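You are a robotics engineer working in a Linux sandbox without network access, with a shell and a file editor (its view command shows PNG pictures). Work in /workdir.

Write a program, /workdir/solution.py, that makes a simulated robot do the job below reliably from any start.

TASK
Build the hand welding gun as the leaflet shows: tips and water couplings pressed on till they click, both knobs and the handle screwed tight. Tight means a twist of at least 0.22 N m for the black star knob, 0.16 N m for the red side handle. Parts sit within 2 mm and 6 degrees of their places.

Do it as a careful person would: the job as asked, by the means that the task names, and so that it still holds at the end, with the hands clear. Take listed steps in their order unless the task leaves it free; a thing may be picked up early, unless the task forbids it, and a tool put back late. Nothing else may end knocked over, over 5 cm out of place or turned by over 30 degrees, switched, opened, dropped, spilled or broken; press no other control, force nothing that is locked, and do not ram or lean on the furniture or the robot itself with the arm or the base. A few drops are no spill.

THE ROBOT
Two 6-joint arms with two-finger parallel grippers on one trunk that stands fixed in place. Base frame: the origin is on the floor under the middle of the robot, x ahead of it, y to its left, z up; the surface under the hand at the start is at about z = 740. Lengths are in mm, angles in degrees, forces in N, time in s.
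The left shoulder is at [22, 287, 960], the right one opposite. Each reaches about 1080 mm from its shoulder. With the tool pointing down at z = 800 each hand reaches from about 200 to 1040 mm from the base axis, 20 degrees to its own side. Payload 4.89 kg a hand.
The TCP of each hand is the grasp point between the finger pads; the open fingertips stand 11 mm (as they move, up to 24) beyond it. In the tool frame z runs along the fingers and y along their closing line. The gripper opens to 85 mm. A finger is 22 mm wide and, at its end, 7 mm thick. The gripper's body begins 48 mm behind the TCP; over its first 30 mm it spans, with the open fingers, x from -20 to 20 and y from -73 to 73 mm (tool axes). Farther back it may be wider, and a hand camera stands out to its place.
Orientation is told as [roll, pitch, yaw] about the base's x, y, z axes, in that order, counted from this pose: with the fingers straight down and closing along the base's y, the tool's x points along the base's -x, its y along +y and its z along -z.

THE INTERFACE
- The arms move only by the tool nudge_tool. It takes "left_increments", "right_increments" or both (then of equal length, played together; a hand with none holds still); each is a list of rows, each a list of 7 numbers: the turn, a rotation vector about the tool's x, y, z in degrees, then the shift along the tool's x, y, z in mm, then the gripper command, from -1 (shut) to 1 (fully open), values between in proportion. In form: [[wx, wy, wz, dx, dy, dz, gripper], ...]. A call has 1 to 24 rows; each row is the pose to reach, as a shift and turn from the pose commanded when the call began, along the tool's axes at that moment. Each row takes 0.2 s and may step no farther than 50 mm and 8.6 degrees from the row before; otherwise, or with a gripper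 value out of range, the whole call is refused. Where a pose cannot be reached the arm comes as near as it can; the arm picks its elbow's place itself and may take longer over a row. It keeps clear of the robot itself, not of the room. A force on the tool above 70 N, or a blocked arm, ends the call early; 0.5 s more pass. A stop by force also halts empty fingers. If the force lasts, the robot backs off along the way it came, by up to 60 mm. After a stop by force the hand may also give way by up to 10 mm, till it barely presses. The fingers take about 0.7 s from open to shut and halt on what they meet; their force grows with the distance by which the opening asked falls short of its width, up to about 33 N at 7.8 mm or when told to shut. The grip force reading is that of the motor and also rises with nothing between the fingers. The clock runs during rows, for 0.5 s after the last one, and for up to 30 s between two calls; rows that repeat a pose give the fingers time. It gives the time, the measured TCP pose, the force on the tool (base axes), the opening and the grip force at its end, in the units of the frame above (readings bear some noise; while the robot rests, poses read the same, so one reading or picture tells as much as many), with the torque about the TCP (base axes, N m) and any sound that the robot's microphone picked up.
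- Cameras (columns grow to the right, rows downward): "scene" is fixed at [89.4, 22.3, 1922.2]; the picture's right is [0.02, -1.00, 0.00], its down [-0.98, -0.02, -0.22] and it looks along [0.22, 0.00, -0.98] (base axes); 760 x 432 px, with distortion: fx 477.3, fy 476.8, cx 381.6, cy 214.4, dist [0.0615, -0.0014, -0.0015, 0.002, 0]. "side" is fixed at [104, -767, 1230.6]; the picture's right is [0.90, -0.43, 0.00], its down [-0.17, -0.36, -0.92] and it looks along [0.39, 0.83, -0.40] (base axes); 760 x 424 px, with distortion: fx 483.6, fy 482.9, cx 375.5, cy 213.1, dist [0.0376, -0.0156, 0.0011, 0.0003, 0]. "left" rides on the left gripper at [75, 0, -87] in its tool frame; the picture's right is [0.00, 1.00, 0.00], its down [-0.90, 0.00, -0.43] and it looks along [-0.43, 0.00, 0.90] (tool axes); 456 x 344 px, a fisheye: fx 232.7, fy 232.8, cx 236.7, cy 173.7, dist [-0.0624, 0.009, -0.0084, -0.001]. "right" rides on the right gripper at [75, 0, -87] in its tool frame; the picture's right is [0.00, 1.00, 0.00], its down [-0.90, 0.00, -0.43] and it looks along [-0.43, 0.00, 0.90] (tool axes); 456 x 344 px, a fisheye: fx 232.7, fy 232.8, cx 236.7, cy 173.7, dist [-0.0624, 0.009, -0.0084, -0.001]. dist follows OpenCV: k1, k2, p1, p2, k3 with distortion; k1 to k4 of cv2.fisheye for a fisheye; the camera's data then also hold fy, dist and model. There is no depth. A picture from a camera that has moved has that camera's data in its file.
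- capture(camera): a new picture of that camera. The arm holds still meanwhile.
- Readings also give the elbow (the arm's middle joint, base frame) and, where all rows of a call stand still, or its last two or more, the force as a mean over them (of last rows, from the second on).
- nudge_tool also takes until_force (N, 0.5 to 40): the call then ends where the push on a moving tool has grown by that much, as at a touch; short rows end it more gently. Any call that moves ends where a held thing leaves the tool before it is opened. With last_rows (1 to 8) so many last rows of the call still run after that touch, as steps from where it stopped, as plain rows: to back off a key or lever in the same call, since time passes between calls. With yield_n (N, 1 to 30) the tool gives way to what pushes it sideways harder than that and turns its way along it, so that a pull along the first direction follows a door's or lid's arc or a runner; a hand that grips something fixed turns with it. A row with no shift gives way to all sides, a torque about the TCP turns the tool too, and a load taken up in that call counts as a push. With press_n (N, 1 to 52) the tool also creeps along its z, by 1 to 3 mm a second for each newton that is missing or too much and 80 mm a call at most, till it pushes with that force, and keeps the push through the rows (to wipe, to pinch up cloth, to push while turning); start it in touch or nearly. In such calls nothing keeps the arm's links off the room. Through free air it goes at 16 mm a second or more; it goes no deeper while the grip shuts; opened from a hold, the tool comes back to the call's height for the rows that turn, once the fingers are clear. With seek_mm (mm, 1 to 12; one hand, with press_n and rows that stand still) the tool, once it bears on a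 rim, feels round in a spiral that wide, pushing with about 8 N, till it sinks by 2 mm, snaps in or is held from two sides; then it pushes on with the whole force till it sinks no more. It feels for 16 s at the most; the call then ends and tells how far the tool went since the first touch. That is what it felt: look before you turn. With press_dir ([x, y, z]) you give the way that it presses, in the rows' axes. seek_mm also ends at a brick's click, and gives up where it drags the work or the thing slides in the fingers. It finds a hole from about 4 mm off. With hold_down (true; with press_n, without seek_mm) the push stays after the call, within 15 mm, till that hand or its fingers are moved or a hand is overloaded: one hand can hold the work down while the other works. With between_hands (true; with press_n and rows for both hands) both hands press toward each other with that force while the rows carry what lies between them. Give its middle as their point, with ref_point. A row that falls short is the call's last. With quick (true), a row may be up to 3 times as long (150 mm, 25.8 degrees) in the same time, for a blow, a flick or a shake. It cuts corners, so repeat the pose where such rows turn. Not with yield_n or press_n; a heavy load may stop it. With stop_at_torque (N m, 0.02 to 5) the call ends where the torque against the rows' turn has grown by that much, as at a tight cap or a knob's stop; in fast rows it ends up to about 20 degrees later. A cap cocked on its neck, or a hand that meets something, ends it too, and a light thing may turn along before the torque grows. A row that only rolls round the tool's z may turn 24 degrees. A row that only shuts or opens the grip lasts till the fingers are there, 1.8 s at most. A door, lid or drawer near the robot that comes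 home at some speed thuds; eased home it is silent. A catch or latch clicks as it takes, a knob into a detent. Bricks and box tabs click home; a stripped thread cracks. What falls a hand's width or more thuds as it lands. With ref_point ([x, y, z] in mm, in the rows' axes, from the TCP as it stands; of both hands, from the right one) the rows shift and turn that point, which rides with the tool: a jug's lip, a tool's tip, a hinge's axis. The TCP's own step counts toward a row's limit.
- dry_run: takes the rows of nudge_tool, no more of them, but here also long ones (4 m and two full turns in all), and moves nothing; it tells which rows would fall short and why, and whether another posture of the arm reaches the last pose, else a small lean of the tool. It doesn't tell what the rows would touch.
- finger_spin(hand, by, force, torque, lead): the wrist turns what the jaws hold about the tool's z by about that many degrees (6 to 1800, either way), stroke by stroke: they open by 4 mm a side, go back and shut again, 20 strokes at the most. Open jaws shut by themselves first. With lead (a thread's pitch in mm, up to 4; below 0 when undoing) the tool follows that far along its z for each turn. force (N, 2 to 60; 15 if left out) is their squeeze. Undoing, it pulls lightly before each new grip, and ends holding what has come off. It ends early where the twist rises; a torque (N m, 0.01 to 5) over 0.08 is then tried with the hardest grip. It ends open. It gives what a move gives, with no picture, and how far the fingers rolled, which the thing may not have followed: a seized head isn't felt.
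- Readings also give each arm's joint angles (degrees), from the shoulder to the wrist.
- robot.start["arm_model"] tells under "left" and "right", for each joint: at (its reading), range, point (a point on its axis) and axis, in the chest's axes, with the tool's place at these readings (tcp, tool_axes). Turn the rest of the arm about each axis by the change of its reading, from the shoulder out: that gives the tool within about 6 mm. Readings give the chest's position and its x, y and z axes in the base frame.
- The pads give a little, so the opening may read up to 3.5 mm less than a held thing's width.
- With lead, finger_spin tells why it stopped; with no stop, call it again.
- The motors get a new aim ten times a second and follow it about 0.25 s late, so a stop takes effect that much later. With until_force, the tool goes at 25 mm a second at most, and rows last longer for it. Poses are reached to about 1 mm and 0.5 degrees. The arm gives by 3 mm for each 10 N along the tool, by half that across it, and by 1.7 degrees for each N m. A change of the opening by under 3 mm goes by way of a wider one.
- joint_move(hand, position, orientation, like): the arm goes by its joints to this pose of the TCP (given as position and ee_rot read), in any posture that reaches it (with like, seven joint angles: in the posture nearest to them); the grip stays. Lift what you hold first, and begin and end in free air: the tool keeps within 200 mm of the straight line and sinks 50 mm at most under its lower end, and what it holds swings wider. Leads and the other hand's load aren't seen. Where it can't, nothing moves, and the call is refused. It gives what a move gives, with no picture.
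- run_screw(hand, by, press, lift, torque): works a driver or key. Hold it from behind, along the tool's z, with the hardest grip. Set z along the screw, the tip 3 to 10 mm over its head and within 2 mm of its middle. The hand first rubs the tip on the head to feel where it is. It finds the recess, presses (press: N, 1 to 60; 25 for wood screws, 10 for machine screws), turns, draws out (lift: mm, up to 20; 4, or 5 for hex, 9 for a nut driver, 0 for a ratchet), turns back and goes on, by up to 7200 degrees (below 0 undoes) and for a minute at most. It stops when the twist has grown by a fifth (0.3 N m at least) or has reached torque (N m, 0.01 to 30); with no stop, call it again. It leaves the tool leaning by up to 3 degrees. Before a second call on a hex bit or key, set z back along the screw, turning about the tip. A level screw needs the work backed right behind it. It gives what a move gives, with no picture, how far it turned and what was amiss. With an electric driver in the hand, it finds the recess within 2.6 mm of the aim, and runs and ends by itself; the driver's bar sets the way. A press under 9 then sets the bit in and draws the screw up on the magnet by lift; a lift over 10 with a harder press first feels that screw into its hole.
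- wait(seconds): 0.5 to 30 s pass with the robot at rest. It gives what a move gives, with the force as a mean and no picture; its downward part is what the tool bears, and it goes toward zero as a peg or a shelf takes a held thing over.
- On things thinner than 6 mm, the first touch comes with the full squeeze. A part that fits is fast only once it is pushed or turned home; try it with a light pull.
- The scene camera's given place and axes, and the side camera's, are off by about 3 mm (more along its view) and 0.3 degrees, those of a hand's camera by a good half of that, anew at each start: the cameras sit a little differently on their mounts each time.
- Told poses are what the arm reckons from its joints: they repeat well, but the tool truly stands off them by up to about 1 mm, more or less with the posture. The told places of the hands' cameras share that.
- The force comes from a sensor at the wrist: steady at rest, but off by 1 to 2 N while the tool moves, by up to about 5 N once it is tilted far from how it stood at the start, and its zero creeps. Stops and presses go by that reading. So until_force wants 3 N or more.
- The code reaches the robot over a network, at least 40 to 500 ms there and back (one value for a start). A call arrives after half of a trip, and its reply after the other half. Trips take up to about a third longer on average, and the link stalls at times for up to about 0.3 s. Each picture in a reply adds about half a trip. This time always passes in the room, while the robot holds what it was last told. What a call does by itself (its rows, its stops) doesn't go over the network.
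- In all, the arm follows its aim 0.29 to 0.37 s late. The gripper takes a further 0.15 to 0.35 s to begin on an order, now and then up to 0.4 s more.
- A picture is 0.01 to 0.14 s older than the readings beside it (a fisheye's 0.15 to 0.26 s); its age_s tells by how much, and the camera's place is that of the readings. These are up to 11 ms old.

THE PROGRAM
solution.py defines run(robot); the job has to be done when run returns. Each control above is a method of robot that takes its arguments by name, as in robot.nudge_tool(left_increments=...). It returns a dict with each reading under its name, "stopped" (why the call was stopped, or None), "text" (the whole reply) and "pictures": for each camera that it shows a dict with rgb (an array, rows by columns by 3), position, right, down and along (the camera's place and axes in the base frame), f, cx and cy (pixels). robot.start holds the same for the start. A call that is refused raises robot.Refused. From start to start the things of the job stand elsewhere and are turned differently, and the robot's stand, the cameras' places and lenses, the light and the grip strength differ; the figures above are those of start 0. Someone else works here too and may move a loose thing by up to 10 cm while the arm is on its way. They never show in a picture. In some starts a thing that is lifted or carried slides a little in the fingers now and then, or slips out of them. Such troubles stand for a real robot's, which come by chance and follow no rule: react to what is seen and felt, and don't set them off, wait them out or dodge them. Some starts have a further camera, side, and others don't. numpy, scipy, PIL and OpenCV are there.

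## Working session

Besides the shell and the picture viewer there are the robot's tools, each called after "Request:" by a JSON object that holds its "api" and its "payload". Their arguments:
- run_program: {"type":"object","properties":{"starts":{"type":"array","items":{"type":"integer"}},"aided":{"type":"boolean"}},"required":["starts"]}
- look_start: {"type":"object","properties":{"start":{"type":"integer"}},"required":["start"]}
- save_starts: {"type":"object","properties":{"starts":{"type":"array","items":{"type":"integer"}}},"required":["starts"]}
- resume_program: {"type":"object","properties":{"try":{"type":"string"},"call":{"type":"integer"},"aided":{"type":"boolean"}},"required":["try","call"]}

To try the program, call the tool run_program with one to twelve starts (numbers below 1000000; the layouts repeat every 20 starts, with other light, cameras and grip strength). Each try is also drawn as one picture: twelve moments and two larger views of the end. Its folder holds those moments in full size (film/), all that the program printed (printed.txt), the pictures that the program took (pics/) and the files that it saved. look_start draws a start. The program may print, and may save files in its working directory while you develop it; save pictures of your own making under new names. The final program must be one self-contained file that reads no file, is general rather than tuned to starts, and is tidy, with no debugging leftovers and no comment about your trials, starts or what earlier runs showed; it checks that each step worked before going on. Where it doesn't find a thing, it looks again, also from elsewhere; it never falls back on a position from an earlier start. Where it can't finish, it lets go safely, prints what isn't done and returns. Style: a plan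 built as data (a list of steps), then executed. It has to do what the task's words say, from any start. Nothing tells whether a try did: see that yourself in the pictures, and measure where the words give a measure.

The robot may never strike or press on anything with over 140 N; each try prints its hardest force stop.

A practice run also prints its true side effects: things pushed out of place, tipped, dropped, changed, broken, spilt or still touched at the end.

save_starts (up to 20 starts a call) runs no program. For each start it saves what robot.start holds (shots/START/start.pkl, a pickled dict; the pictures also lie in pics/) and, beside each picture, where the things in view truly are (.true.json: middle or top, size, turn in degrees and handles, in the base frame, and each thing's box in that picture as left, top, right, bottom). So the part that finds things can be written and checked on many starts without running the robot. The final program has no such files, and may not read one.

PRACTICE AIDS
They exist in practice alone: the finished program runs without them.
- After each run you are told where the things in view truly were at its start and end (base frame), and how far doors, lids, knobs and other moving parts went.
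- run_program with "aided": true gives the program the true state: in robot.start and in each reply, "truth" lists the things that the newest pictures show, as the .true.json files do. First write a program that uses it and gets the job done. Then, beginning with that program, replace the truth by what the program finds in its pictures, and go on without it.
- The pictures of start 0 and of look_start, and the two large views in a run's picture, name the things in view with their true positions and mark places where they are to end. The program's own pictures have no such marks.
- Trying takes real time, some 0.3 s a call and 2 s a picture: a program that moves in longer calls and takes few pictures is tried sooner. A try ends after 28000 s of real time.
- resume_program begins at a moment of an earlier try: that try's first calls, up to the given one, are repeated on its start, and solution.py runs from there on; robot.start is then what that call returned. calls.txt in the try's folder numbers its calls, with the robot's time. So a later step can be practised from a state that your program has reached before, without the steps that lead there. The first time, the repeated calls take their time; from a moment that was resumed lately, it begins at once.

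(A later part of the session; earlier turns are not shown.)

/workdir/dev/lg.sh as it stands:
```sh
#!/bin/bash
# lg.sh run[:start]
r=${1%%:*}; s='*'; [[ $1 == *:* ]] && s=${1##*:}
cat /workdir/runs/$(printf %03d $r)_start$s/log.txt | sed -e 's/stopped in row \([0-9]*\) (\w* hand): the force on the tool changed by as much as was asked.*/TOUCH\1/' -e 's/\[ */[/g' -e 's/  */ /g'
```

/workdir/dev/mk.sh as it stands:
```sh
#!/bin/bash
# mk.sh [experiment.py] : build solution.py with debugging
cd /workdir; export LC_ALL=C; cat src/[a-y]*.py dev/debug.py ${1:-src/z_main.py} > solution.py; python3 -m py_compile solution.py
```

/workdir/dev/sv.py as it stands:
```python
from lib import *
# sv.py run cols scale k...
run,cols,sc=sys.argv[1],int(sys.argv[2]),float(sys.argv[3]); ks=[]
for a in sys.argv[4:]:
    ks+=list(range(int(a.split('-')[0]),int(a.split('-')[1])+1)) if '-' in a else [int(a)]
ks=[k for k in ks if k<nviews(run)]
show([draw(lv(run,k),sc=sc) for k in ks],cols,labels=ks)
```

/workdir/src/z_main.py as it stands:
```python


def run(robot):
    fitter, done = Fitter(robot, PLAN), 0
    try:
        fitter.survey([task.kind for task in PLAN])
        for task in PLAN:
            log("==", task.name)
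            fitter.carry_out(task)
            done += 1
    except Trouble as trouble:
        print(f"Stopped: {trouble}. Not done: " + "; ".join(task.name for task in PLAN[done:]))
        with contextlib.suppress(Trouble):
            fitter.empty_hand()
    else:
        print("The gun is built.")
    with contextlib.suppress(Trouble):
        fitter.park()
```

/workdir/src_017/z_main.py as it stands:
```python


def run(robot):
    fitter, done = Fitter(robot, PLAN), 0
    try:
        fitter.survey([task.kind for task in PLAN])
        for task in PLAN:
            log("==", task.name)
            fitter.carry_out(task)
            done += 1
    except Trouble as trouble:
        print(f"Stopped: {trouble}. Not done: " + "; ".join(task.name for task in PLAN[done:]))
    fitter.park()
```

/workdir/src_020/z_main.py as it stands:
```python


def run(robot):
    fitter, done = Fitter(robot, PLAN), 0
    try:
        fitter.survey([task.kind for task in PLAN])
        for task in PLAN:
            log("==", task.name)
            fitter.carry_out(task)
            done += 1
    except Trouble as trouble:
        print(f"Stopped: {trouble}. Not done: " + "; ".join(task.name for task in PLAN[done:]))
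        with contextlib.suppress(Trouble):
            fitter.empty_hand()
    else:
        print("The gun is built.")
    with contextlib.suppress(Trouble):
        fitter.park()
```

```bash
cd /workdir/dev; ./mk.sh; wc -l ../src/*.py; ./lg.sh 22:86 | tail -150 | cut -c1-260
```

```text
   69 ../src/a_head.py
  149 ../src/b_shape.py
  234 ../src/c_models.py
  103 ../src/cc_kinds.py
  124 ../src/d_vision.py
   35 ../src/dd_ground.py
  251 ../src/e_detect.py
  183 ../src/f_arm.py
  151 ../src/g_plan.py
  175 ../src/h_scene.py
  429 ../src/i_work.py
   31 ../src/y_steps.py
   18 ../src/z_main.py
 1952 total
 view 143
between [0.93 -0.5 0. ] 0.56
 #574 t=1559.0 r p=[285.6 32.5 777. ] r=[0.2, -0.1, 0.0] F=[-0.4 -0.2 -0.5] T=[0.02 -0.1 0. ] w=15.6 g=22.9
held tip [-0.0, 0.0, -1.0, 12.1262, 0.0, 1.0, 0.0, 0.0, 1.0, 0.0, -0.0, 20.9798]
 #575 t=1560.9 r p=[285.5 32.3 802.6] r=[0.3, -0.1, 0.0] F=[-0.6 0.2 -1.9] T=[0. -0.11 -0.03] w=15.6 g=23.0
 view 144
gauge [0.12 0.41 0. 0. 0. 0.07] 0.46 [0.24 1.37 1.59 0. -0. 0.51] 0.53
DROPPING tip 46.65 85.32
 #578 t=1565.3 r p=[285.4 33.2 825. ] r=[37.7, -29.7, -10.2] F=[2.2 2.6 -0.1] T=[-0.25 0.16 0.01] w=15.6 g=22.7
 #579 t=1567.2 r p=[285.5 33.2 825. ] r=[37.6, -29.7, -10.2] F=[2.2 2.8 0.4] T=[-0.29 0.17 -0.01] w=27.9 g=0.1
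TROUBLE dropped on purpose
 #580 t=1568.5 r p=[285.5 33.2 825. ] r=[37.6, -29.7, -10.2] F=[2.1 2.6 0.3] T=[-0.26 0.16 0. ] w=21.9 g=0.0
 #581 t=1570.0 r p=[285.5 33.2 825. ] r=[37.6, -29.7, -10.2] F=[2.1 3.2 0.3] T=[-0.32 0.18 -0.04] w=21.9 g=0.0
 #582 t=1577.1 r p=[285.8 33.5 909.9] r=[-0.2, -0.2, -110.1] F=[-0.2 -0.1 -0.9] T=[0.02 -0.08 -0.01] w=85.2 g=0.0
 #583 t=1578.4 r p=[285.9 33.6 909.8] r=[-0.1, -0.2, -110.0] F=[-0.5 -0.2 -0.4] T=[0.03 -0.11 0. ] w=85.2 g=0.1
 view 145
 #585 t=1583.8 r p=[285.7 33.4 909.8] r=[-0.1, -0.2, 0.0] F=[-0.5 0.3 -0.8] T=[-0.03 -0.1 0.02] w=85.2 g=0.1
 view 146
 #587 t=1589.1 r p=[285.7 33.2 910.2] r=[0.0, 0.1, 110.2] F=[-0.3 0. -0.9] T=[0.03 -0.05 0.01] w=85.2 g=0.1
 view 147
 #589 t=1596.4 r p=[288.9 -670.7 999. ] r=[0.1, 0.1, 25.6] F=[0.2 -0.5 -0.7] T=[0.12 0. 0.01] w=85.2 g=0.1
 #590 t=1599.1 r p=[79.8 -769.9 1040.8] r=[0.0, -0.1, 0.1] F=[-0.3 -0.1 -0.6] T=[0.04 -0.06 0.01] w=85.2 g=0.1
 #591 t=1602.3 l p=[299.6 749.4 1039.9] r=[0.1, 0.1, 0.0] F=[-0.2 0.3 -0.9] T=[-0.03 -0.04 0.01] w=85.2 g=0.0
 view 148
 #593 t=1605.4 l p=[420.1 750.6 1040.5] r=[0.1, 0.1, 0.0] F=[-0.1 -0.2 -0.7] T=[0.03 -0.03 0.02] w=85.2 g=0.1
 view 149
 #595 t=1608.4 l p=[540.3 749.4 1040.5] r=[0.1, 0.1, 0.0] F=[-0.4 0. -0.8] T=[0. -0.07 0.03] w=85.2 g=0.0
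 view 150
 #597 t=1611.6 l p=[660.2 749.8 1040.4] r=[0.0, 0.1, 0.0] F=[0.3 -0.3 -0.4] T=[0.05 0.03 0.01] w=85.2 g=0.1
 view 151
 #599 t=1615.5 l p=[660.4 500.4 1040.9] r=[-0.2, -0.1, 0.0] F=[0.2 0.7 -1.1] T=[-0.07 0.01 0.02] w=85.2 g=0.0
 view 152
 #601 t=1618.5 l p=[540. 499.8 1040.2] r=[-0.2, -0.2, 0.0] F=[-0.1 0.1 -0.5] T=[0.01 -0.01 0. ] w=85.2 g=0.0
 view 153
 #603 t=1621.6 l p=[420. 499.9 1039.9] r=[-0.2, -0.1, 0.0] F=[0. 0.2 -0.4] T=[0.02 0.01 0.01] w=85.2 g=0.1
 view 154
 #605 t=1625.4 l p=[299.2 250.2 1040.2] r=[-0.3, -0.2, 0.0] F=[-0.3 0.2 -0.5] T=[0.01 -0.05 0.03] w=85.2 g=0.2
 view 155
 #607 t=1628.5 l p=[419.9 249.7 1040.4] r=[-0.1, -0.2, 0.0] F=[0.2 0.1 -0.8] T=[0. 0.01 0.01] w=85.2 g=0.1
 view 156
 #609 t=1631.5 l p=[540.3 249.8 1040.4] r=[-0.1, -0.2, 0.0] F=[-0.1 0.1 -0.8] T=[0. -0.02 0.01] w=85.2 g=0.0
 view 157
 #611 t=1634.7 l p=[660.3 249.9 1040. ] r=[0.0, 0.0, 0.0] F=[0.1 -0.1 -0.9] T=[0.03 0.02 0.02] w=85.2 g=0.0
 view 158
 #613 t=1641.3 l p=[109. 756.3 1040.7] r=[0.0, -0.2, 0.0] F=[0.5 0. -0.4] T=[0.02 0.08 0.01] w=85.2 g=0.1
 #614 t=1642.8 l p=[79.5 770.4 1040.2] r=[0.0, 0.1, 0.0] F=[0.5 0.1 -0.3] T=[0.02 0.07 0.01] w=85.2 g=0.0
 #615 t=1648.9 r p=[301.1 -180. 1040.1] r=[-0.2, -0.2, 0.1] F=[-0.1 -0.1 -0.9] T=[0.02 -0.06 0.01] w=85.2 g=0.1
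 #616 t=1651.3 r p=[299.3 -0. 1039.7] r=[-0.1, -0.1, 0.1] F=[-0.4 -0.4 -0.8] T=[0.09 -0.09 0.01] w=85.2 g=0.1
 view 159
 #618 t=1654.5 r p=[420.1 0.2 1040. ] r=[-0.1, -0.1, 0.2] F=[-0.6 -0.4 -0.5] T=[0.08 -0.12 0.01] w=85.2 g=0.0
 view 160
 #620 t=1657.6 r p=[540.5 0.2 1039.3] r=[-0.1, -0.1, 0.1] F=[-0.8 -0.5 -0.9] T=[0.09 -0.13 0.03] w=85.2 g=0.0
 view 161
 #622 t=1660.8 r p=[660.7 -0.4 1039.3] r=[-0.1, 0.0, 0.1] F=[-0.5 -0.3 -0.7] T=[0.05 -0.08 0. ] w=85.2 g=0.0
 view 162
 #624 t=1664.7 r p=[660.1 -250.6 1039.7] r=[-0.1, -0.1, 0.1] F=[-0.3 0.3 -0.6] T=[-0.02 -0.05 0.01] w=85.2 g=0.1
 view 163
 #626 t=1667.8 r p=[540. -250.1 1039.8] r=[-0.1, -0.1, 0.1] F=[-0.7 -0.3 -0.9] T=[0.08 -0.12 0.01] w=85.2 g=0.1
 view 164
 #628 t=1670.8 r p=[419.5 -249.2 1040. ] r=[-0.1, -0.1, 0.1] F=[-0.8 -0.1 -0.4] T=[0.05 -0.13 0.01] w=85.2 g=0.1
 view 165
 #630 t=1673.9 r p=[298.7 -249.4 1040.3] r=[0.3, 0.1, -0.3] F=[-0.4 -0.5 -0.2] T=[0.08 -0.09 0.01] w=85.2 g=0.1
 view 166
 #632 t=1677.8 r p=[419.2 -499.8 1039.6] r=[0.3, 0.1, -0.3] F=[-0.7 0.2 -0.7] T=[-0.01 -0.11 0. ] w=85.2 g=0.0
 view 167
 #634 t=1681.0 r p=[539.8 -499.4 1039.6] r=[0.3, 0.1, -0.3] F=[-0.4 -0.4 -0.5] T=[0.09 -0.06 0.03] w=85.2 g=0.1
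 view 168
 #636 t=1684.0 r p=[660.4 -499.8 1039.3] r=[-0.2, 0.0, 0.2] F=[-0.3 0. -0.9] T=[0.02 -0.08 0. ] w=85.2 g=0.0
 view 169
refound tip [273.6 327.31 747.9 ] [1. -0.1 0. ] 0.27
way tip right 9.03 0.0 6.93 2.1 0.0 31.8
 #640 t=1696.7 r p=[331.4 205.8 882.7] r=[-0.3, 0.2, -4.9] F=[-0.5 0. -0.3] T=[0.03 -0.1 0.01] w=85.2 g=0.1
 #641 t=1698.5 r p=[278. 318.7 883.1] r=[-0.2, 0.2, -5.4] F=[-1. -0.4 -1. ] T=[0.07 -0.18 0.01] w=85.2 g=0.0 right hand out of reach, approached as far as the arm can: row 4 (row 4: the arm would meet the other arm; short by 10.0 mm and 0.0 degrees)
TROUBLE the hand did not get to its place
 #642 t=1699.9 r p=[278.2 318.5 883.3] r=[-0.1, 0.2, -5.4] F=[-0.9 -0.2 -0.8] T=[0.05 -0.17 0. ] w=85.2 g=0.0
way tip right 9.98 0.0 7.3 2.68 0.0 31.8
 #645 t=1709.0 r p=[275.2 327. 822.7] r=[-0.4, 0.3, 159.7] F=[-0.3 0. -0.3] T=[0.04 -0.06 0.01] w=85.2 g=0.1
 #646 t=1710.7 r p=[273.7 327.2 816.9] r=[0.0, -0.2, 174.3] F=[-0.2 -0.3 -0.3] T=[0.06 -0.04 0.02] w=85.2 g=0.1
 view 170
close look tip [(array([-0.91, 0.8 , 0. ]), array([1. , -0.05, 0. ]), -2.9440293773978565, np.float32(0.17800829))]
 #650 t=1716.6 r p=[273.5 327.8 773.8] r=[0.1, -0.3, 177.1] F=[-0.5 -0.3 -0.6] T=[0.05 -0.09 0.03] w=31.5 g=0.1
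 #651 t=1718.1 r p=[273.6 327.8 767. ] r=[0.1, -0.3, 177.1] F=[-0.1 0.2 -0.3] T=[-0.02 -0.04 0.01] w=31.5 g=0.0
 view 171
between [-0.15 -0.08 0. ] 0.27
 #653 t=1720.1 r p=[273.5 327.9 767.2] r=[-0.1, 0.2, 177.1] F=[-0.4 0.4 -0.7] T=[-0.01 -0.08 0.03] w=15.6 g=22.4
held tip [-0.0, 0.0, 1.0, -12.3361, 0.0, 1.0, 0.0, 0.0, -1.0, 0.0, -0.0, 19.2573]
 #654 t=1722.1 r p=[273.1 327.5 791.6] r=[0.0, 0.2, 177.1] F=[-0.2 -0.2 -1.1] T=[0.05 -0.05 0.02] w=15.6 g=22.5
 view 172
gauge [-0.94 -0.61 0. -0. -0. -0.01] 0.44 [-0.13 -0.74 -1.03 -0. -0. -0.03] 0.43
 #656 t=1727.3 r p=[429.1 -49.2 811.6] r=[-0.1, -0.2, -179.7] F=[-0.3 -0.6 -0.3] T=[0.12 -0.07 0.03] w=15.6 g=23.0
 view 173
gauge [-0.12 -0.35 0. -0. 0. 0.01] 0.75 [0.01 -0.34 -0.19 0. 0. 0.01] 0.76
jig [-0.75 -0.21 0. ] 0.64
 #658 t=1729.2 r p=[428.1 -49.2 810.4] r=[-0.1, -0.2, -179.7] F=[0.2 -0.1 -0.7] T=[0.05 0. 0.01] w=15.6 g=22.9
 #659 t=1730.6 r p=[428. -49.2 809.2] r=[-0.1, -0.2, -179.7] F=[-0.1 0.1 -0.6] T=[0.01 -0.04 0.03] w=15.6 g=23.0
 #660 t=1732.3 r p=[418. -49.2 809.2] r=[0.0, 0.0, -179.9] F=[-4.5 -1.6 0.3] T=[0.02 -0.07 0.02] w=15.6 g=22.8 TOUCH5
landed [4.86 0.22 0.42]
 #661 t=1733.6 r p=[413.5 -49.4 809.3] r=[-0.1, 0.8, -180.0] F=[7.9 0.8 -3. ] T=[0.04 -0.23 0. ] w=15.6 g=23.1 heard: snap
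pressed 12 [0.36 0.02 0.52] True
 #662 t=1735.5 r p=[413.5 -49.4 809.4] r=[-0.1, 0.8, -180.0] F=[0.1 -0.2 -0.5] T=[0.05 -0.03 0.01] w=24.0 g=0.0
 #663 t=1737.4 r p=[411.4 -49.2 864.7] r=[0.0, 0.3, -180.0] F=[-0.4 0.1 -0.6] T=[0. -0.11 0.01] w=24.0 g=0.1
 view 174
placed [-0.12 0.17 0. ] -1.45 0.66
== side handle
way side handle right 0.27 0.0 0.22 0.05 0.0 44.6
 #667 t=1746.1 r p=[604.8 227.3 868.9] r=[0.3, -0.2, 120.2] F=[-0.4 0.1 -0.9] T=[-0.01 -0.05 0.03] w=85.2 g=0.1
 view 175
close look side handle [(array([0. , 1.21, 0. ]), array([0., 0., 1.]), 0.0, np.float32(0.31562784))]
 #671 t=1752.3 r p=[606.5 228.2 820.1] r=[-0.2, -0.1, 120.2] F=[-0.6 0.6 -0.4] T=[-0.06 -0.11 0. ] w=45.3 g=0.0
 #672 t=1753.6 r p=[606.5 228.1 819. ] r=[-0.2, -0.1, 119.7] F=[-0.7 0.2 -0.2] T=[-0.01 -0.13 0.01] w=45.3 g=0.1
 view 176
between [-0.43 0.24 0. ] 0.65
 #674 t=1755.9 r p=[606.5 228.1 819.2] r=[-0.2, -0.1, 119.7] F=[-0.5 0.2 -0.5] T=[-0.01 -0.06 0.01] w=28.8 g=22.7
held side handle [-1.0, 0.0, 0.0, 0.005, 0.0, 1.0, 0.0, 0.0, 0.0, 0.0, -1.0, 79.1993]
 #675 t=1757.8 r p=[606.6 228. 844.4] r=[-0.2, -0.1, 119.7] F=[0. 0.1 -1.6] T=[0.01 -0.02 0. ] w=28.8 g=22.7
 view 177
gauge [-0.55 -0.85 0. -0. -0. -0. ] 0.23 [-0.05 -1.03 -6.26 -0. -0. -0.01] 0.31
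 #677 t=1761.3 r p=[483.5 229.5 917.1] r=[-0.4, 0.1, 120.2] F=[0.3 0.8 15.1] T=[0.07 -0.29 0.02] w=30.0 g=22.8
TROUBLE the hand did not get to its place
 #678 t=1762.7 r p=[483.3 228.8 917.8] r=[0.4, 0.2, 120.2] F=[-0.6 -0.3 -1.1] T=[0.05 -0.14 0.02] w=30.0 g=22.9
 #679 t=1768.0 r p=[616.8 71.5 836.7] r=[0.3, -0.4, 30.3] F=[1.2 0.3 14.4] T=[-0.09 -0.04 0.04] w=30.0 g=22.7
TROUBLE the hand did not get to its place
 #680 t=1769.5 r p=[615.2 70.6 836.8] r=[0.4, 0.0, 30.3] F=[-0.5 -0.2 0.3] T=[-0.04 -0.17 0.02] w=30.0 g=23.4
 #681 t=1772.3 r p=[616.1 71.1 836.6] r=[0.3, -0.4, 30.3] F=[0.4 -0.5 12.5] T=[0. -0.18 0.03] w=30.0 g=22.8
TROUBLE the hand did not get to its place
 #682 t=1773.7 r p=[615.1 70.7 837.4] r=[0.5, 0.0, 30.3] F=[-0.4 -0.1 -1.5] T=[0.05 -0.09 0.02] w=30.0 g=23.6
 #683 t=1776.5 r p=[616.9 71.1 836.3] r=[0.5, -0.4, 30.3] F=[0.6 0.7 12.8] T=[0.05 -0.09 0.01] w=30.0 g=23.0
TROUBLE the hand did not get to its place
 #684 t=1777.9 r p=[615. 70.4 837.3] r=[0.5, 0.0, 30.3] F=[-0.3 -0.6 -1.2] T=[0.13 -0.07 0. ] w=30.0 g=22.6
 #685 t=1780.7 r p=[617.1 71.5 835.9] r=[0.4, -0.3, 30.3] F=[1.5 0.3 12.1] T=[-0.04 -0.06 0.02] w=30.0 g=22.9
TROUBLE the hand did not get to its place
 #686 t=1782.0 r p=[614.9 70.9 838.1] r=[0.5, 0.0, 30.3] F=[-0.6 -0.2 -1.1] T=[0.06 -0.12 0. ] w=30.0 g=22.7
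 #687 t=1784.8 r p=[617. 71.4 835.8] r=[0.5, -0.3, 30.3] F=[0.1 1.4 10.7] T=[0.05 -0.09 0.01] w=30.0 g=22.3
TROUBLE the hand did not get to its place
 #688 t=1786.2 r p=[615.9 71. 838. ] r=[0.5, 0.0, 30.3] F=[-0.4 -0.2 -0.8] T=[0.05 -0.09 -0.01] w=30.0 g=22.7
 #689 t=1789.1 r p=[616.2 71.1 835.4] r=[0.3, -0.3, 30.3] F=[0.9 0.2 11. ] T=[-0.05 -0.1 0.02] w=30.0 g=23.0
TROUBLE the hand did not get to its place
 #690 t=1790.5 r p=[614.7 70.1 838.7] r=[0.5, 0.0, 30.3] F=[-0.3 0. -1.2] T=[0.04 -0.08 -0.02] w=30.0 g=22.9
 #691 t=1793.5 r p=[617. 71.6 835.2] r=[0.3, -0.3, 30.3] F=[1. 0.7 10.8] T=[-0.1 -0.09 0.02] w=30.0 g=22.7
TROUBLE the hand did not get to its place
 #692 t=1795.0 r p=[615. 70.6 837.9] r=[0.5, 0.0, 30.3] F=[-0.3 0. -1.1] T=[0.03 -0.07 0. ] w=30.0 g=22.4
 #693 t=1797.7 r p=[616.8 71.5 835.1] r=[0.4, -0.2, 30.3] F=[0.9 1.1 9.2] T=[0.07 0.03 0.01] w=30.0 g=22.7
TROUBLE the hand did not get to its place
 #694 t=1799.2 r p=[615.7 71.1 838.8] r=[0.5, 0.0, 30.3] F=[-0.1 -0.2 -1.1] T=[0.07 -0.04 0.02] w=30.0 g=22.3
 #695 t=1802.0 r p=[616.2 71.5 834.7] r=[0.4, -0.2, 30.3] F=[1. 1. 9.3] T=[0.07 0.02 0.02] w=29.7 g=22.6
TROUBLE the hand did not get to its place
 #696 t=1803.3 r p=[615.2 71. 838.4] r=[0.5, 0.0, 30.3] F=[-0.5 0.4 -1.6] T=[-0.02 -0.1 0.01] w=29.7 g=22.3
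 #697 t=1806.2 r p=[616. 70.2 834.5] r=[0.3, -0.1, 30.3] F=[0.6 0.1 7.6] T=[-0.01 -0.07 0.02] w=29.7 g=22.6
 #698 t=1812.4 r p=[350.1 -592.4 974.4] r=[0.4, -0.2, 9.4] F=[-0.4 0.5 -0.4] T=[-0.04 -0.06 -0.01] w=85.2 g=0.1
 #699 t=1815.7 r p=[79.5 -768.7 1042.8] r=[-0.3, 0.2, -0.3] F=[-0.8 -0.2 -0.9] T=[0.06 -0.15 0.01] w=85.2 g=0.1
```

```bash
cd /workdir/src; cat f_arm.py
```

```text
# ------------------------------------------------------------------ one arm

POINTING_DOWN = np.diag([-1.0, 1.0, -1.0])
FULLY_OPEN = 85.0
CAMERA = (75, 0, -87)               # in the tool's frame

# swing and twist are the turns of the first and the last joint; wrist holds the middles of the wrist's
# joints, the flange last; strain tells how near the arm is to its limits.
Posture = namedtuple("Posture", "swing twist wrist strain")


class Trouble(Exception):
    """A step did not go as it should."""


def hand_at(position, yaw=0.0, pitch=0.0):
    """A tool pose; with a positive pitch the camera swings down toward the bench."""
    return pose(position, turn((0, 0, yaw)) @ turn((0, pitch, 0)) @ POINTING_DOWN)


def lean_of(tool):
    """How far the fingers are from pointing straight down."""
    return np.degrees(np.arccos(np.clip(-tool[..., 2, 2], -1, 1)))


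class Arm:
    def __init__(self, robot, side):
        self.robot, self.side = robot, side
        self.mount = np.eye(4)          # correction of the camera's told place
        self.jig = None                 # the jig's pose as this arm reckons it
        self.asked = FULLY_OPEN         # opening last asked for
        self._take(robot.start)
        self.aim, self.arrivals = self.tool, 6      # the commanded pose; readings it rests on
        self._measure(robot.start)

    def _measure(self, start):
        """Takes the lengths of the links from the robot's model of itself."""
        model = start["arm_model"][self.side]
        chest = pose(start["chest position"], np.array(start["chest axes"], float).T)
        used = [k for k, axis in enumerate(model["axis"]) if np.any(axis)]
        axes = unit(np.array(model["axis"], float)[used] @ chest[:3, :3].T)
        self.base, shoulder, elbow, wrist, knuckle, flange = apply(chest, np.array(model["point"], float)[used])
        hinge, down = axes[1], self.tool[:3, 2]
        link = unit(np.cross(hinge, down))
        self.offset = (knuckle - self.base) @ hinge
        self.handedness = np.sign(np.cross(flange - self.base, hinge)[2])
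        self.link, self.hand = (flange - knuckle) @ link, (self.position - flange) @ down
        self.stretch = sum(np.linalg.norm(np.cross(b - a, hinge)) for a, b in ((shoulder, elbow), (elbow, wrist)))
        self.roll = bearing(link @ self.tool[:3, :3]) - model["at"][-1] * axes[-1, 2]

    def _take(self, reply):
        side = self.side
        rotation = Rotation.from_euler("xyz", reply[side + "_ee_rot"], degrees=True).as_matrix()
        self.tool = pose(reply[side + "_position"], rotation @ POINTING_DOWN)
        self.force = np.array(reply[side + "_ft_force"], float)
        self.torque = np.array(reply[side + "_wrist_torque"], float)
        self.opening = float(reply[side + "_gripper_width"])
        self.stopped, self.text = reply.get("stopped"), reply.get("text", "")

    def _order(self, control, **arguments):
        try:
            self._take(control(**arguments))
        except self.robot.Refused as refusal:
            raise Trouble(f"the robot refused: {refusal}") from refusal

    @property
    def position(self):
        return self.tool[:3, 3].copy()

    def solve(self, target):
        """The posture that reaches a tool pose; None if the pose is too far, too near or twisted too much."""
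        down = target[:3, 2]
        flange = target[:3, 3] - self.hand * down
        out = flange - self.base
        radius = np.hypot(out[0], out[1])
        room = max(radius - 274, min(radius - 241, out[0] + 0.7 * abs(out[1]) - 297))      # from the arm's pedestal
        if room < 0:
            return None
        swing = np.radians(bearing(out)) + self.handedness * np.arccos(self.offset / radius)
        hinge = np.array([np.cos(swing), np.sin(swing), 0])
        link = unit(np.array([hinge[1] * down[2], -hinge[0] * down[2], hinge[0] * down[1] - hinge[1] * down[0]]))
        knuckle = flange - self.link * link
        wrist = knuckle - self.offset * hinge
        twist = wrap(bearing(link @ target[:3, :3]) - self.roll)
        extent = np.linalg.norm(wrist - self.base) / self.stretch
        if extent > 0.985 or abs(twist) > 166:
            return None
        to_other = np.linalg.norm(flange[:2] - self.base[:2] * (1, -1))
        strain = (twist / 170) ** 4 + max(10 - room, 0) / 3 + max(300 - to_other, 0) / 10 + 80 * max(extent - 0.93, 0)
        return Posture(np.degrees(swing), twist, np.array([wrist, knuckle, flange]), strain)

    def way_to(self, target, start=None, stride=35.0, twist=7.5):
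        """Poses that lead to target: straight, but round the arm's own base and within the wrist's range."""
        start = self.aim if start is None else start
        spin = yaw_of(target @ inverse(start))
        first, last = self.solve(start), self.solve(target)
        if first and last:
            spin += 360 * round((wrap(last.swing - first.swing) + last.twist - first.twist - spin) / 360)
        lean = turn_of(turn((0, 0, -spin)) @ target[:3, :3] @ start[:3, :3].T)
        line = np.linspace(start[:3, 3], target[:3, 3], 200)
        out = (line - self.base) * (1, 1, 0)
        radii = np.linalg.norm(out, axis=1, keepdims=True)
        line += unit(out) * np.maximum(min(340, radii[0, 0], radii[-1, 0]) - radii, 0)
        lengths = np.r_[0, np.cumsum(np.linalg.norm(np.diff(line, axis=0), axis=1) + 1e-9)]
        count = int(max(lengths[-1] / stride, (abs(spin) + np.linalg.norm(lean)) / twist)) + 1
        return [pose([np.interp(t * lengths[-1], lengths, line[:, k]) for k in range(3)],
                     turn((0, 0, t * spin)) @ turn(t * lean) @ start[:3, :3]) for t in np.arange(1, count + 1) / count]

    def _rows(self, poses):
        rows, last = [], np.zeros(3)
        for relative in (inverse(self.aim) @ p for p in poses):
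            short = turn_of(relative)
            last = min(short, short - 360 * unit(short), key=lambda vector: np.linalg.norm(vector - last))
            rows.append([*map(float, last), *map(float, relative[:3, 3]), 2 * self.asked / FULLY_OPEN - 1])
        return {self.side + "_increments": rows}

    def would_reach(self, poses):
        """Asks the robot whether the arm can pass through these poses."""
        path = [self.aim]
        for target in poses:
            path += self.way_to(target, path[-1], stride=400, twist=90)
        try:
            return "would fall short" not in self.robot.dry_run(**self._rows(path[1:]))["text"]
        except self.robot.Refused:
            return True

    def _arrived(self, goal):
        """Keeps track of the commanded pose, which is lost whenever a move ends somewhere else."""
        miss = None if goal is None else np.r_[self.position - goal[:3, 3], turn_of(self.tool @ inverse(goal))]
        if miss is None or np.abs(miss).max() > 1.5:
            self.aim, self.arrivals = self.tool, 0
        else:
            self.arrivals = min(self.arrivals + 1, 6)
            miss /= self.arrivals
            self.aim = pose(goal[:3, 3] + miss[:3], turn(miss[3:]) @ goal[:3, :3])

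    def play(self, poses, opening=None, **options):
        """Runs through a list of tool poses; only a move that feels its way may be stopped."""
        if opening is not None:
            self.asked = float(np.clip(opening, 0, FULLY_OPEN))
        for first in range(0, len(poses), 24):
            stretch = poses[first:first + 24]
            moves = any(not np.allclose(p, self.aim) for p in stretch)
            self._order(self.robot.nudge_tool, **self._rows(stretch), **options)
            if self.stopped or "press_n" in options:
                self._arrived(None)
            elif moves:
                self._arrived(stretch[-1])
            if self.stopped and (not options or "left the tool" in self.stopped):
                raise Trouble(self.stopped)
            if self.stopped:
                break

    def move(self, target, opening=None, stride=35.0, **options):
        self.play(self.way_to(target, stride=stride) + [target], opening, **options)

    def grip(self, opening):
        self.play([self.aim], opening)

    def feel(self, target, force=4.5):
        """Moves toward target until something is touched; tells how far short of it the hand is."""
        direction = unit(target[:3, 3] - self.position)
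        self.move(target, stride=4.5, until_force=force)
        return float((target[:3, 3] - self.position) @ direction)

    def press(self, direction, force, rows=4, **options):
        self.play([self.aim] * rows, press_n=force, press_dir=list(map(float, direction @ self.aim[:3, :3])), **options)

    def spin(self, **options):
        """Turns what the fingers hold, stroke by stroke; tells how far they rolled."""
        self._order(self.robot.finger_spin, hand=self.side, **options)
        self._arrived(None)
        self.asked = self.opening if options["by"] > 0 else 0.0
        return sum(map(float, re.findall(r"fingers rolled: -?([\d.]+)", self.text)))

    def heard(self, *sounds):
        return any(sound in line for line in self.text.splitlines() if line.startswith("heard") for sound in sounds)

    def look(self):
        picture = self.robot.capture(camera=self.side)["pictures"][self.side]
        return View(picture, self.side, self.tool, self.opening, self.mount)
```

```bash
cd /workdir/dev; python3 sv.py 22:86 3 1 175 176 177; ls /workdir; ./lg.sh 22:86 | head -40 | cut -c1-200
```

```text
__pycache__
dev
m0.png
m1.png
pics
runs
shots
solution.py
src
src_017
src_020
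start0
t.png
t2.png
t3.png
 #1 t=0.0 l p=[559.6 36.4 1065.7] r=[0.0, -0.1, 0.1] F=[0. 0. 0.] T=[0. 0. 0.] w=85.2 g=0.0
 #1 t=0.0 r p=[562.6 -459.1 1096.2] r=[0.0, 0.0, 0.0] F=[0. 0. 0.] T=[0. 0. 0.] w=85.2 g=0.0
 #2 t=5.0 r p=[79.4 -769.6 1039.9] r=[0.0, 0.0, 0.0] F=[-0.8 -0.2 -0.1] T=[0.02 -0.11 0.01] w=85.2 g=0.1
 #3 t=10.9 l p=[330.1 750. 1039.2] r=[0.0, 0.0, 0.1] F=[-0.7 0.3 0.2] T=[-0.05 -0.11 0. ] w=85.2 g=0.1
 #4 t=12.1 l p=[330.2 749.9 1039.7] r=[0.1, 0.0, 0.1] F=[-0.5 0.1 -0.3] T=[-0.03 -0.09 -0.01] w=85.2 g=0.1
 view 0
 #6 t=15.4 l p=[500.4 749.3 1039.7] r=[0.1, -0.1, 0.1] F=[-0.5 0. 0.1] T=[0. -0.06 0.01] w=85.2 g=0.1
 view 1
 #8 t=18.5 l p=[670.7 749.3 1039.6] r=[0.1, -0.1, 0.1] F=[-0.7 0. -0.1] T=[-0.02 -0.11 -0.02] w=85.2 g=0.0
 view 2
 #10 t=22.3 l p=[669.7 499.5 1040.2] r=[0.0, -0.1, 0.1] F=[-0.4 0.4 0.4] T=[-0.07 -0.04 -0.01] w=85.2 g=0.1
 view 3
 #12 t=25.5 l p=[499.4 500.1 1039.9] r=[0.0, -0.1, 0.1] F=[-0.5 0.1 -0.3] T=[-0.01 -0.08 0.02] w=85.2 g=0.0
 view 4
 #14 t=28.6 l p=[330.5 499.9 1040.4] r=[-0.1, 0.1, 0.0] F=[-0.3 0.5 0.1] T=[-0.05 -0.05 0.01] w=85.2 g=0.0
 view 5
 #16 t=32.4 l p=[328.9 250.5 1040.6] r=[-0.2, 0.1, 0.0] F=[-0.2 0.4 0.1] T=[-0.04 -0.04 0.02] w=85.2 g=0.0
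 view 6
 #18 t=35.5 l p=[499.4 249.9 1040.6] r=[-0.2, 0.1, 0.0] F=[-0.4 0.4 0. ] T=[-0.06 -0.08 0.02] w=85.2 g=0.1
 view 7
 #20 t=38.7 l p=[669.7 249.6 1040.1] r=[-0.2, 0.1, 0.0] F=[-0.8 0.1 -0.2] T=[-0.02 -0.12 0. ] w=85.2 g=0.0
 view 8
 #22 t=45.0 l p=[110.3 757. 1040.5] r=[0.0, -0.1, -0.1] F=[-0.4 -0.1 0.2] T=[0.01 -0.07 0. ] w=85.2 g=0.1
 #23 t=46.6 l p=[79.7 771.1 1040.4] r=[0.0, 0.1, 0.0] F=[-0.3 0.2 0.4] T=[-0.05 -0.05 0. ] w=85.2 g=0.1
 #24 t=52.5 r p=[305.4 -184.5 1039.4] r=[-0.2, -0.2, -0.1] F=[0.2 0.4 -0.3] T=[-0.03 0. 0.02] w=85.2 g=0.1
 #25 t=55.0 r p=[329.7 0.2 1039.8] r=[0.0, 0.0, 0.0] F=[-0.5 -0.2 -0.4] T=[0.02 -0.1 0.02] w=85.2 g=0.0
 view 9
 #27 t=58.3 r p=[501.1 -0.5 1040.4] r=[0.0, 0.0, 0.0] F=[-0.3 0.2 -0.5] T=[-0.02 -0.03 0.01] w=85.2 g=0.2
 view 10
 #29 t=61.5 r p=[670.5 -0.7 1039.7] r=[0.0, 0.0, 0.0] F=[-0.1 -0.1 -0.3] T=[0.01 -0.04 0.02] w=85.2 g=0.1
 view 11
 #31 t=65.4 r p=[670.4 -249.9 1040.2] r=[0.0, 0.0, 0.0] F=[-0.2 0.5 -0.4] T=[-0.08 -0.04 0.01] w=85.2 g=0.0
 view 12
 #33 t=68.5 r p=[499.9 -250.2 1040. ] r=[0.0, -0.1, 0.0] F=[0. -0.4 -0.2] T=[0.06 -0.01 0.01] w=85.2 g=0.1
 view 13
 #35 t=71.7 r p=[329.6 -250.1 1039.4] r=[0.0, -0.1, 0.0] F=[0.3 0.2 0.2] T=[-0.03 0.01 0.02] w=85.2 g=0.2
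 view 14
 #37 t=75.4 r p=[329.7 -499.8 1039.6] r=[0.0, 0.0, 0.0] F=[0.3 0.3 -0.3] T=[-0.04 0.04 0.01] w=85.2 g=0.0
 view 15
 #39 t=78.7 r p=[500.4 -500.1 1040. ] r=[0.0, 0.0, 0.0] F=[-0.3 -0.1 -0.3] T=[0.03 -0.06 0.02] w=85.2 g=0.0
```

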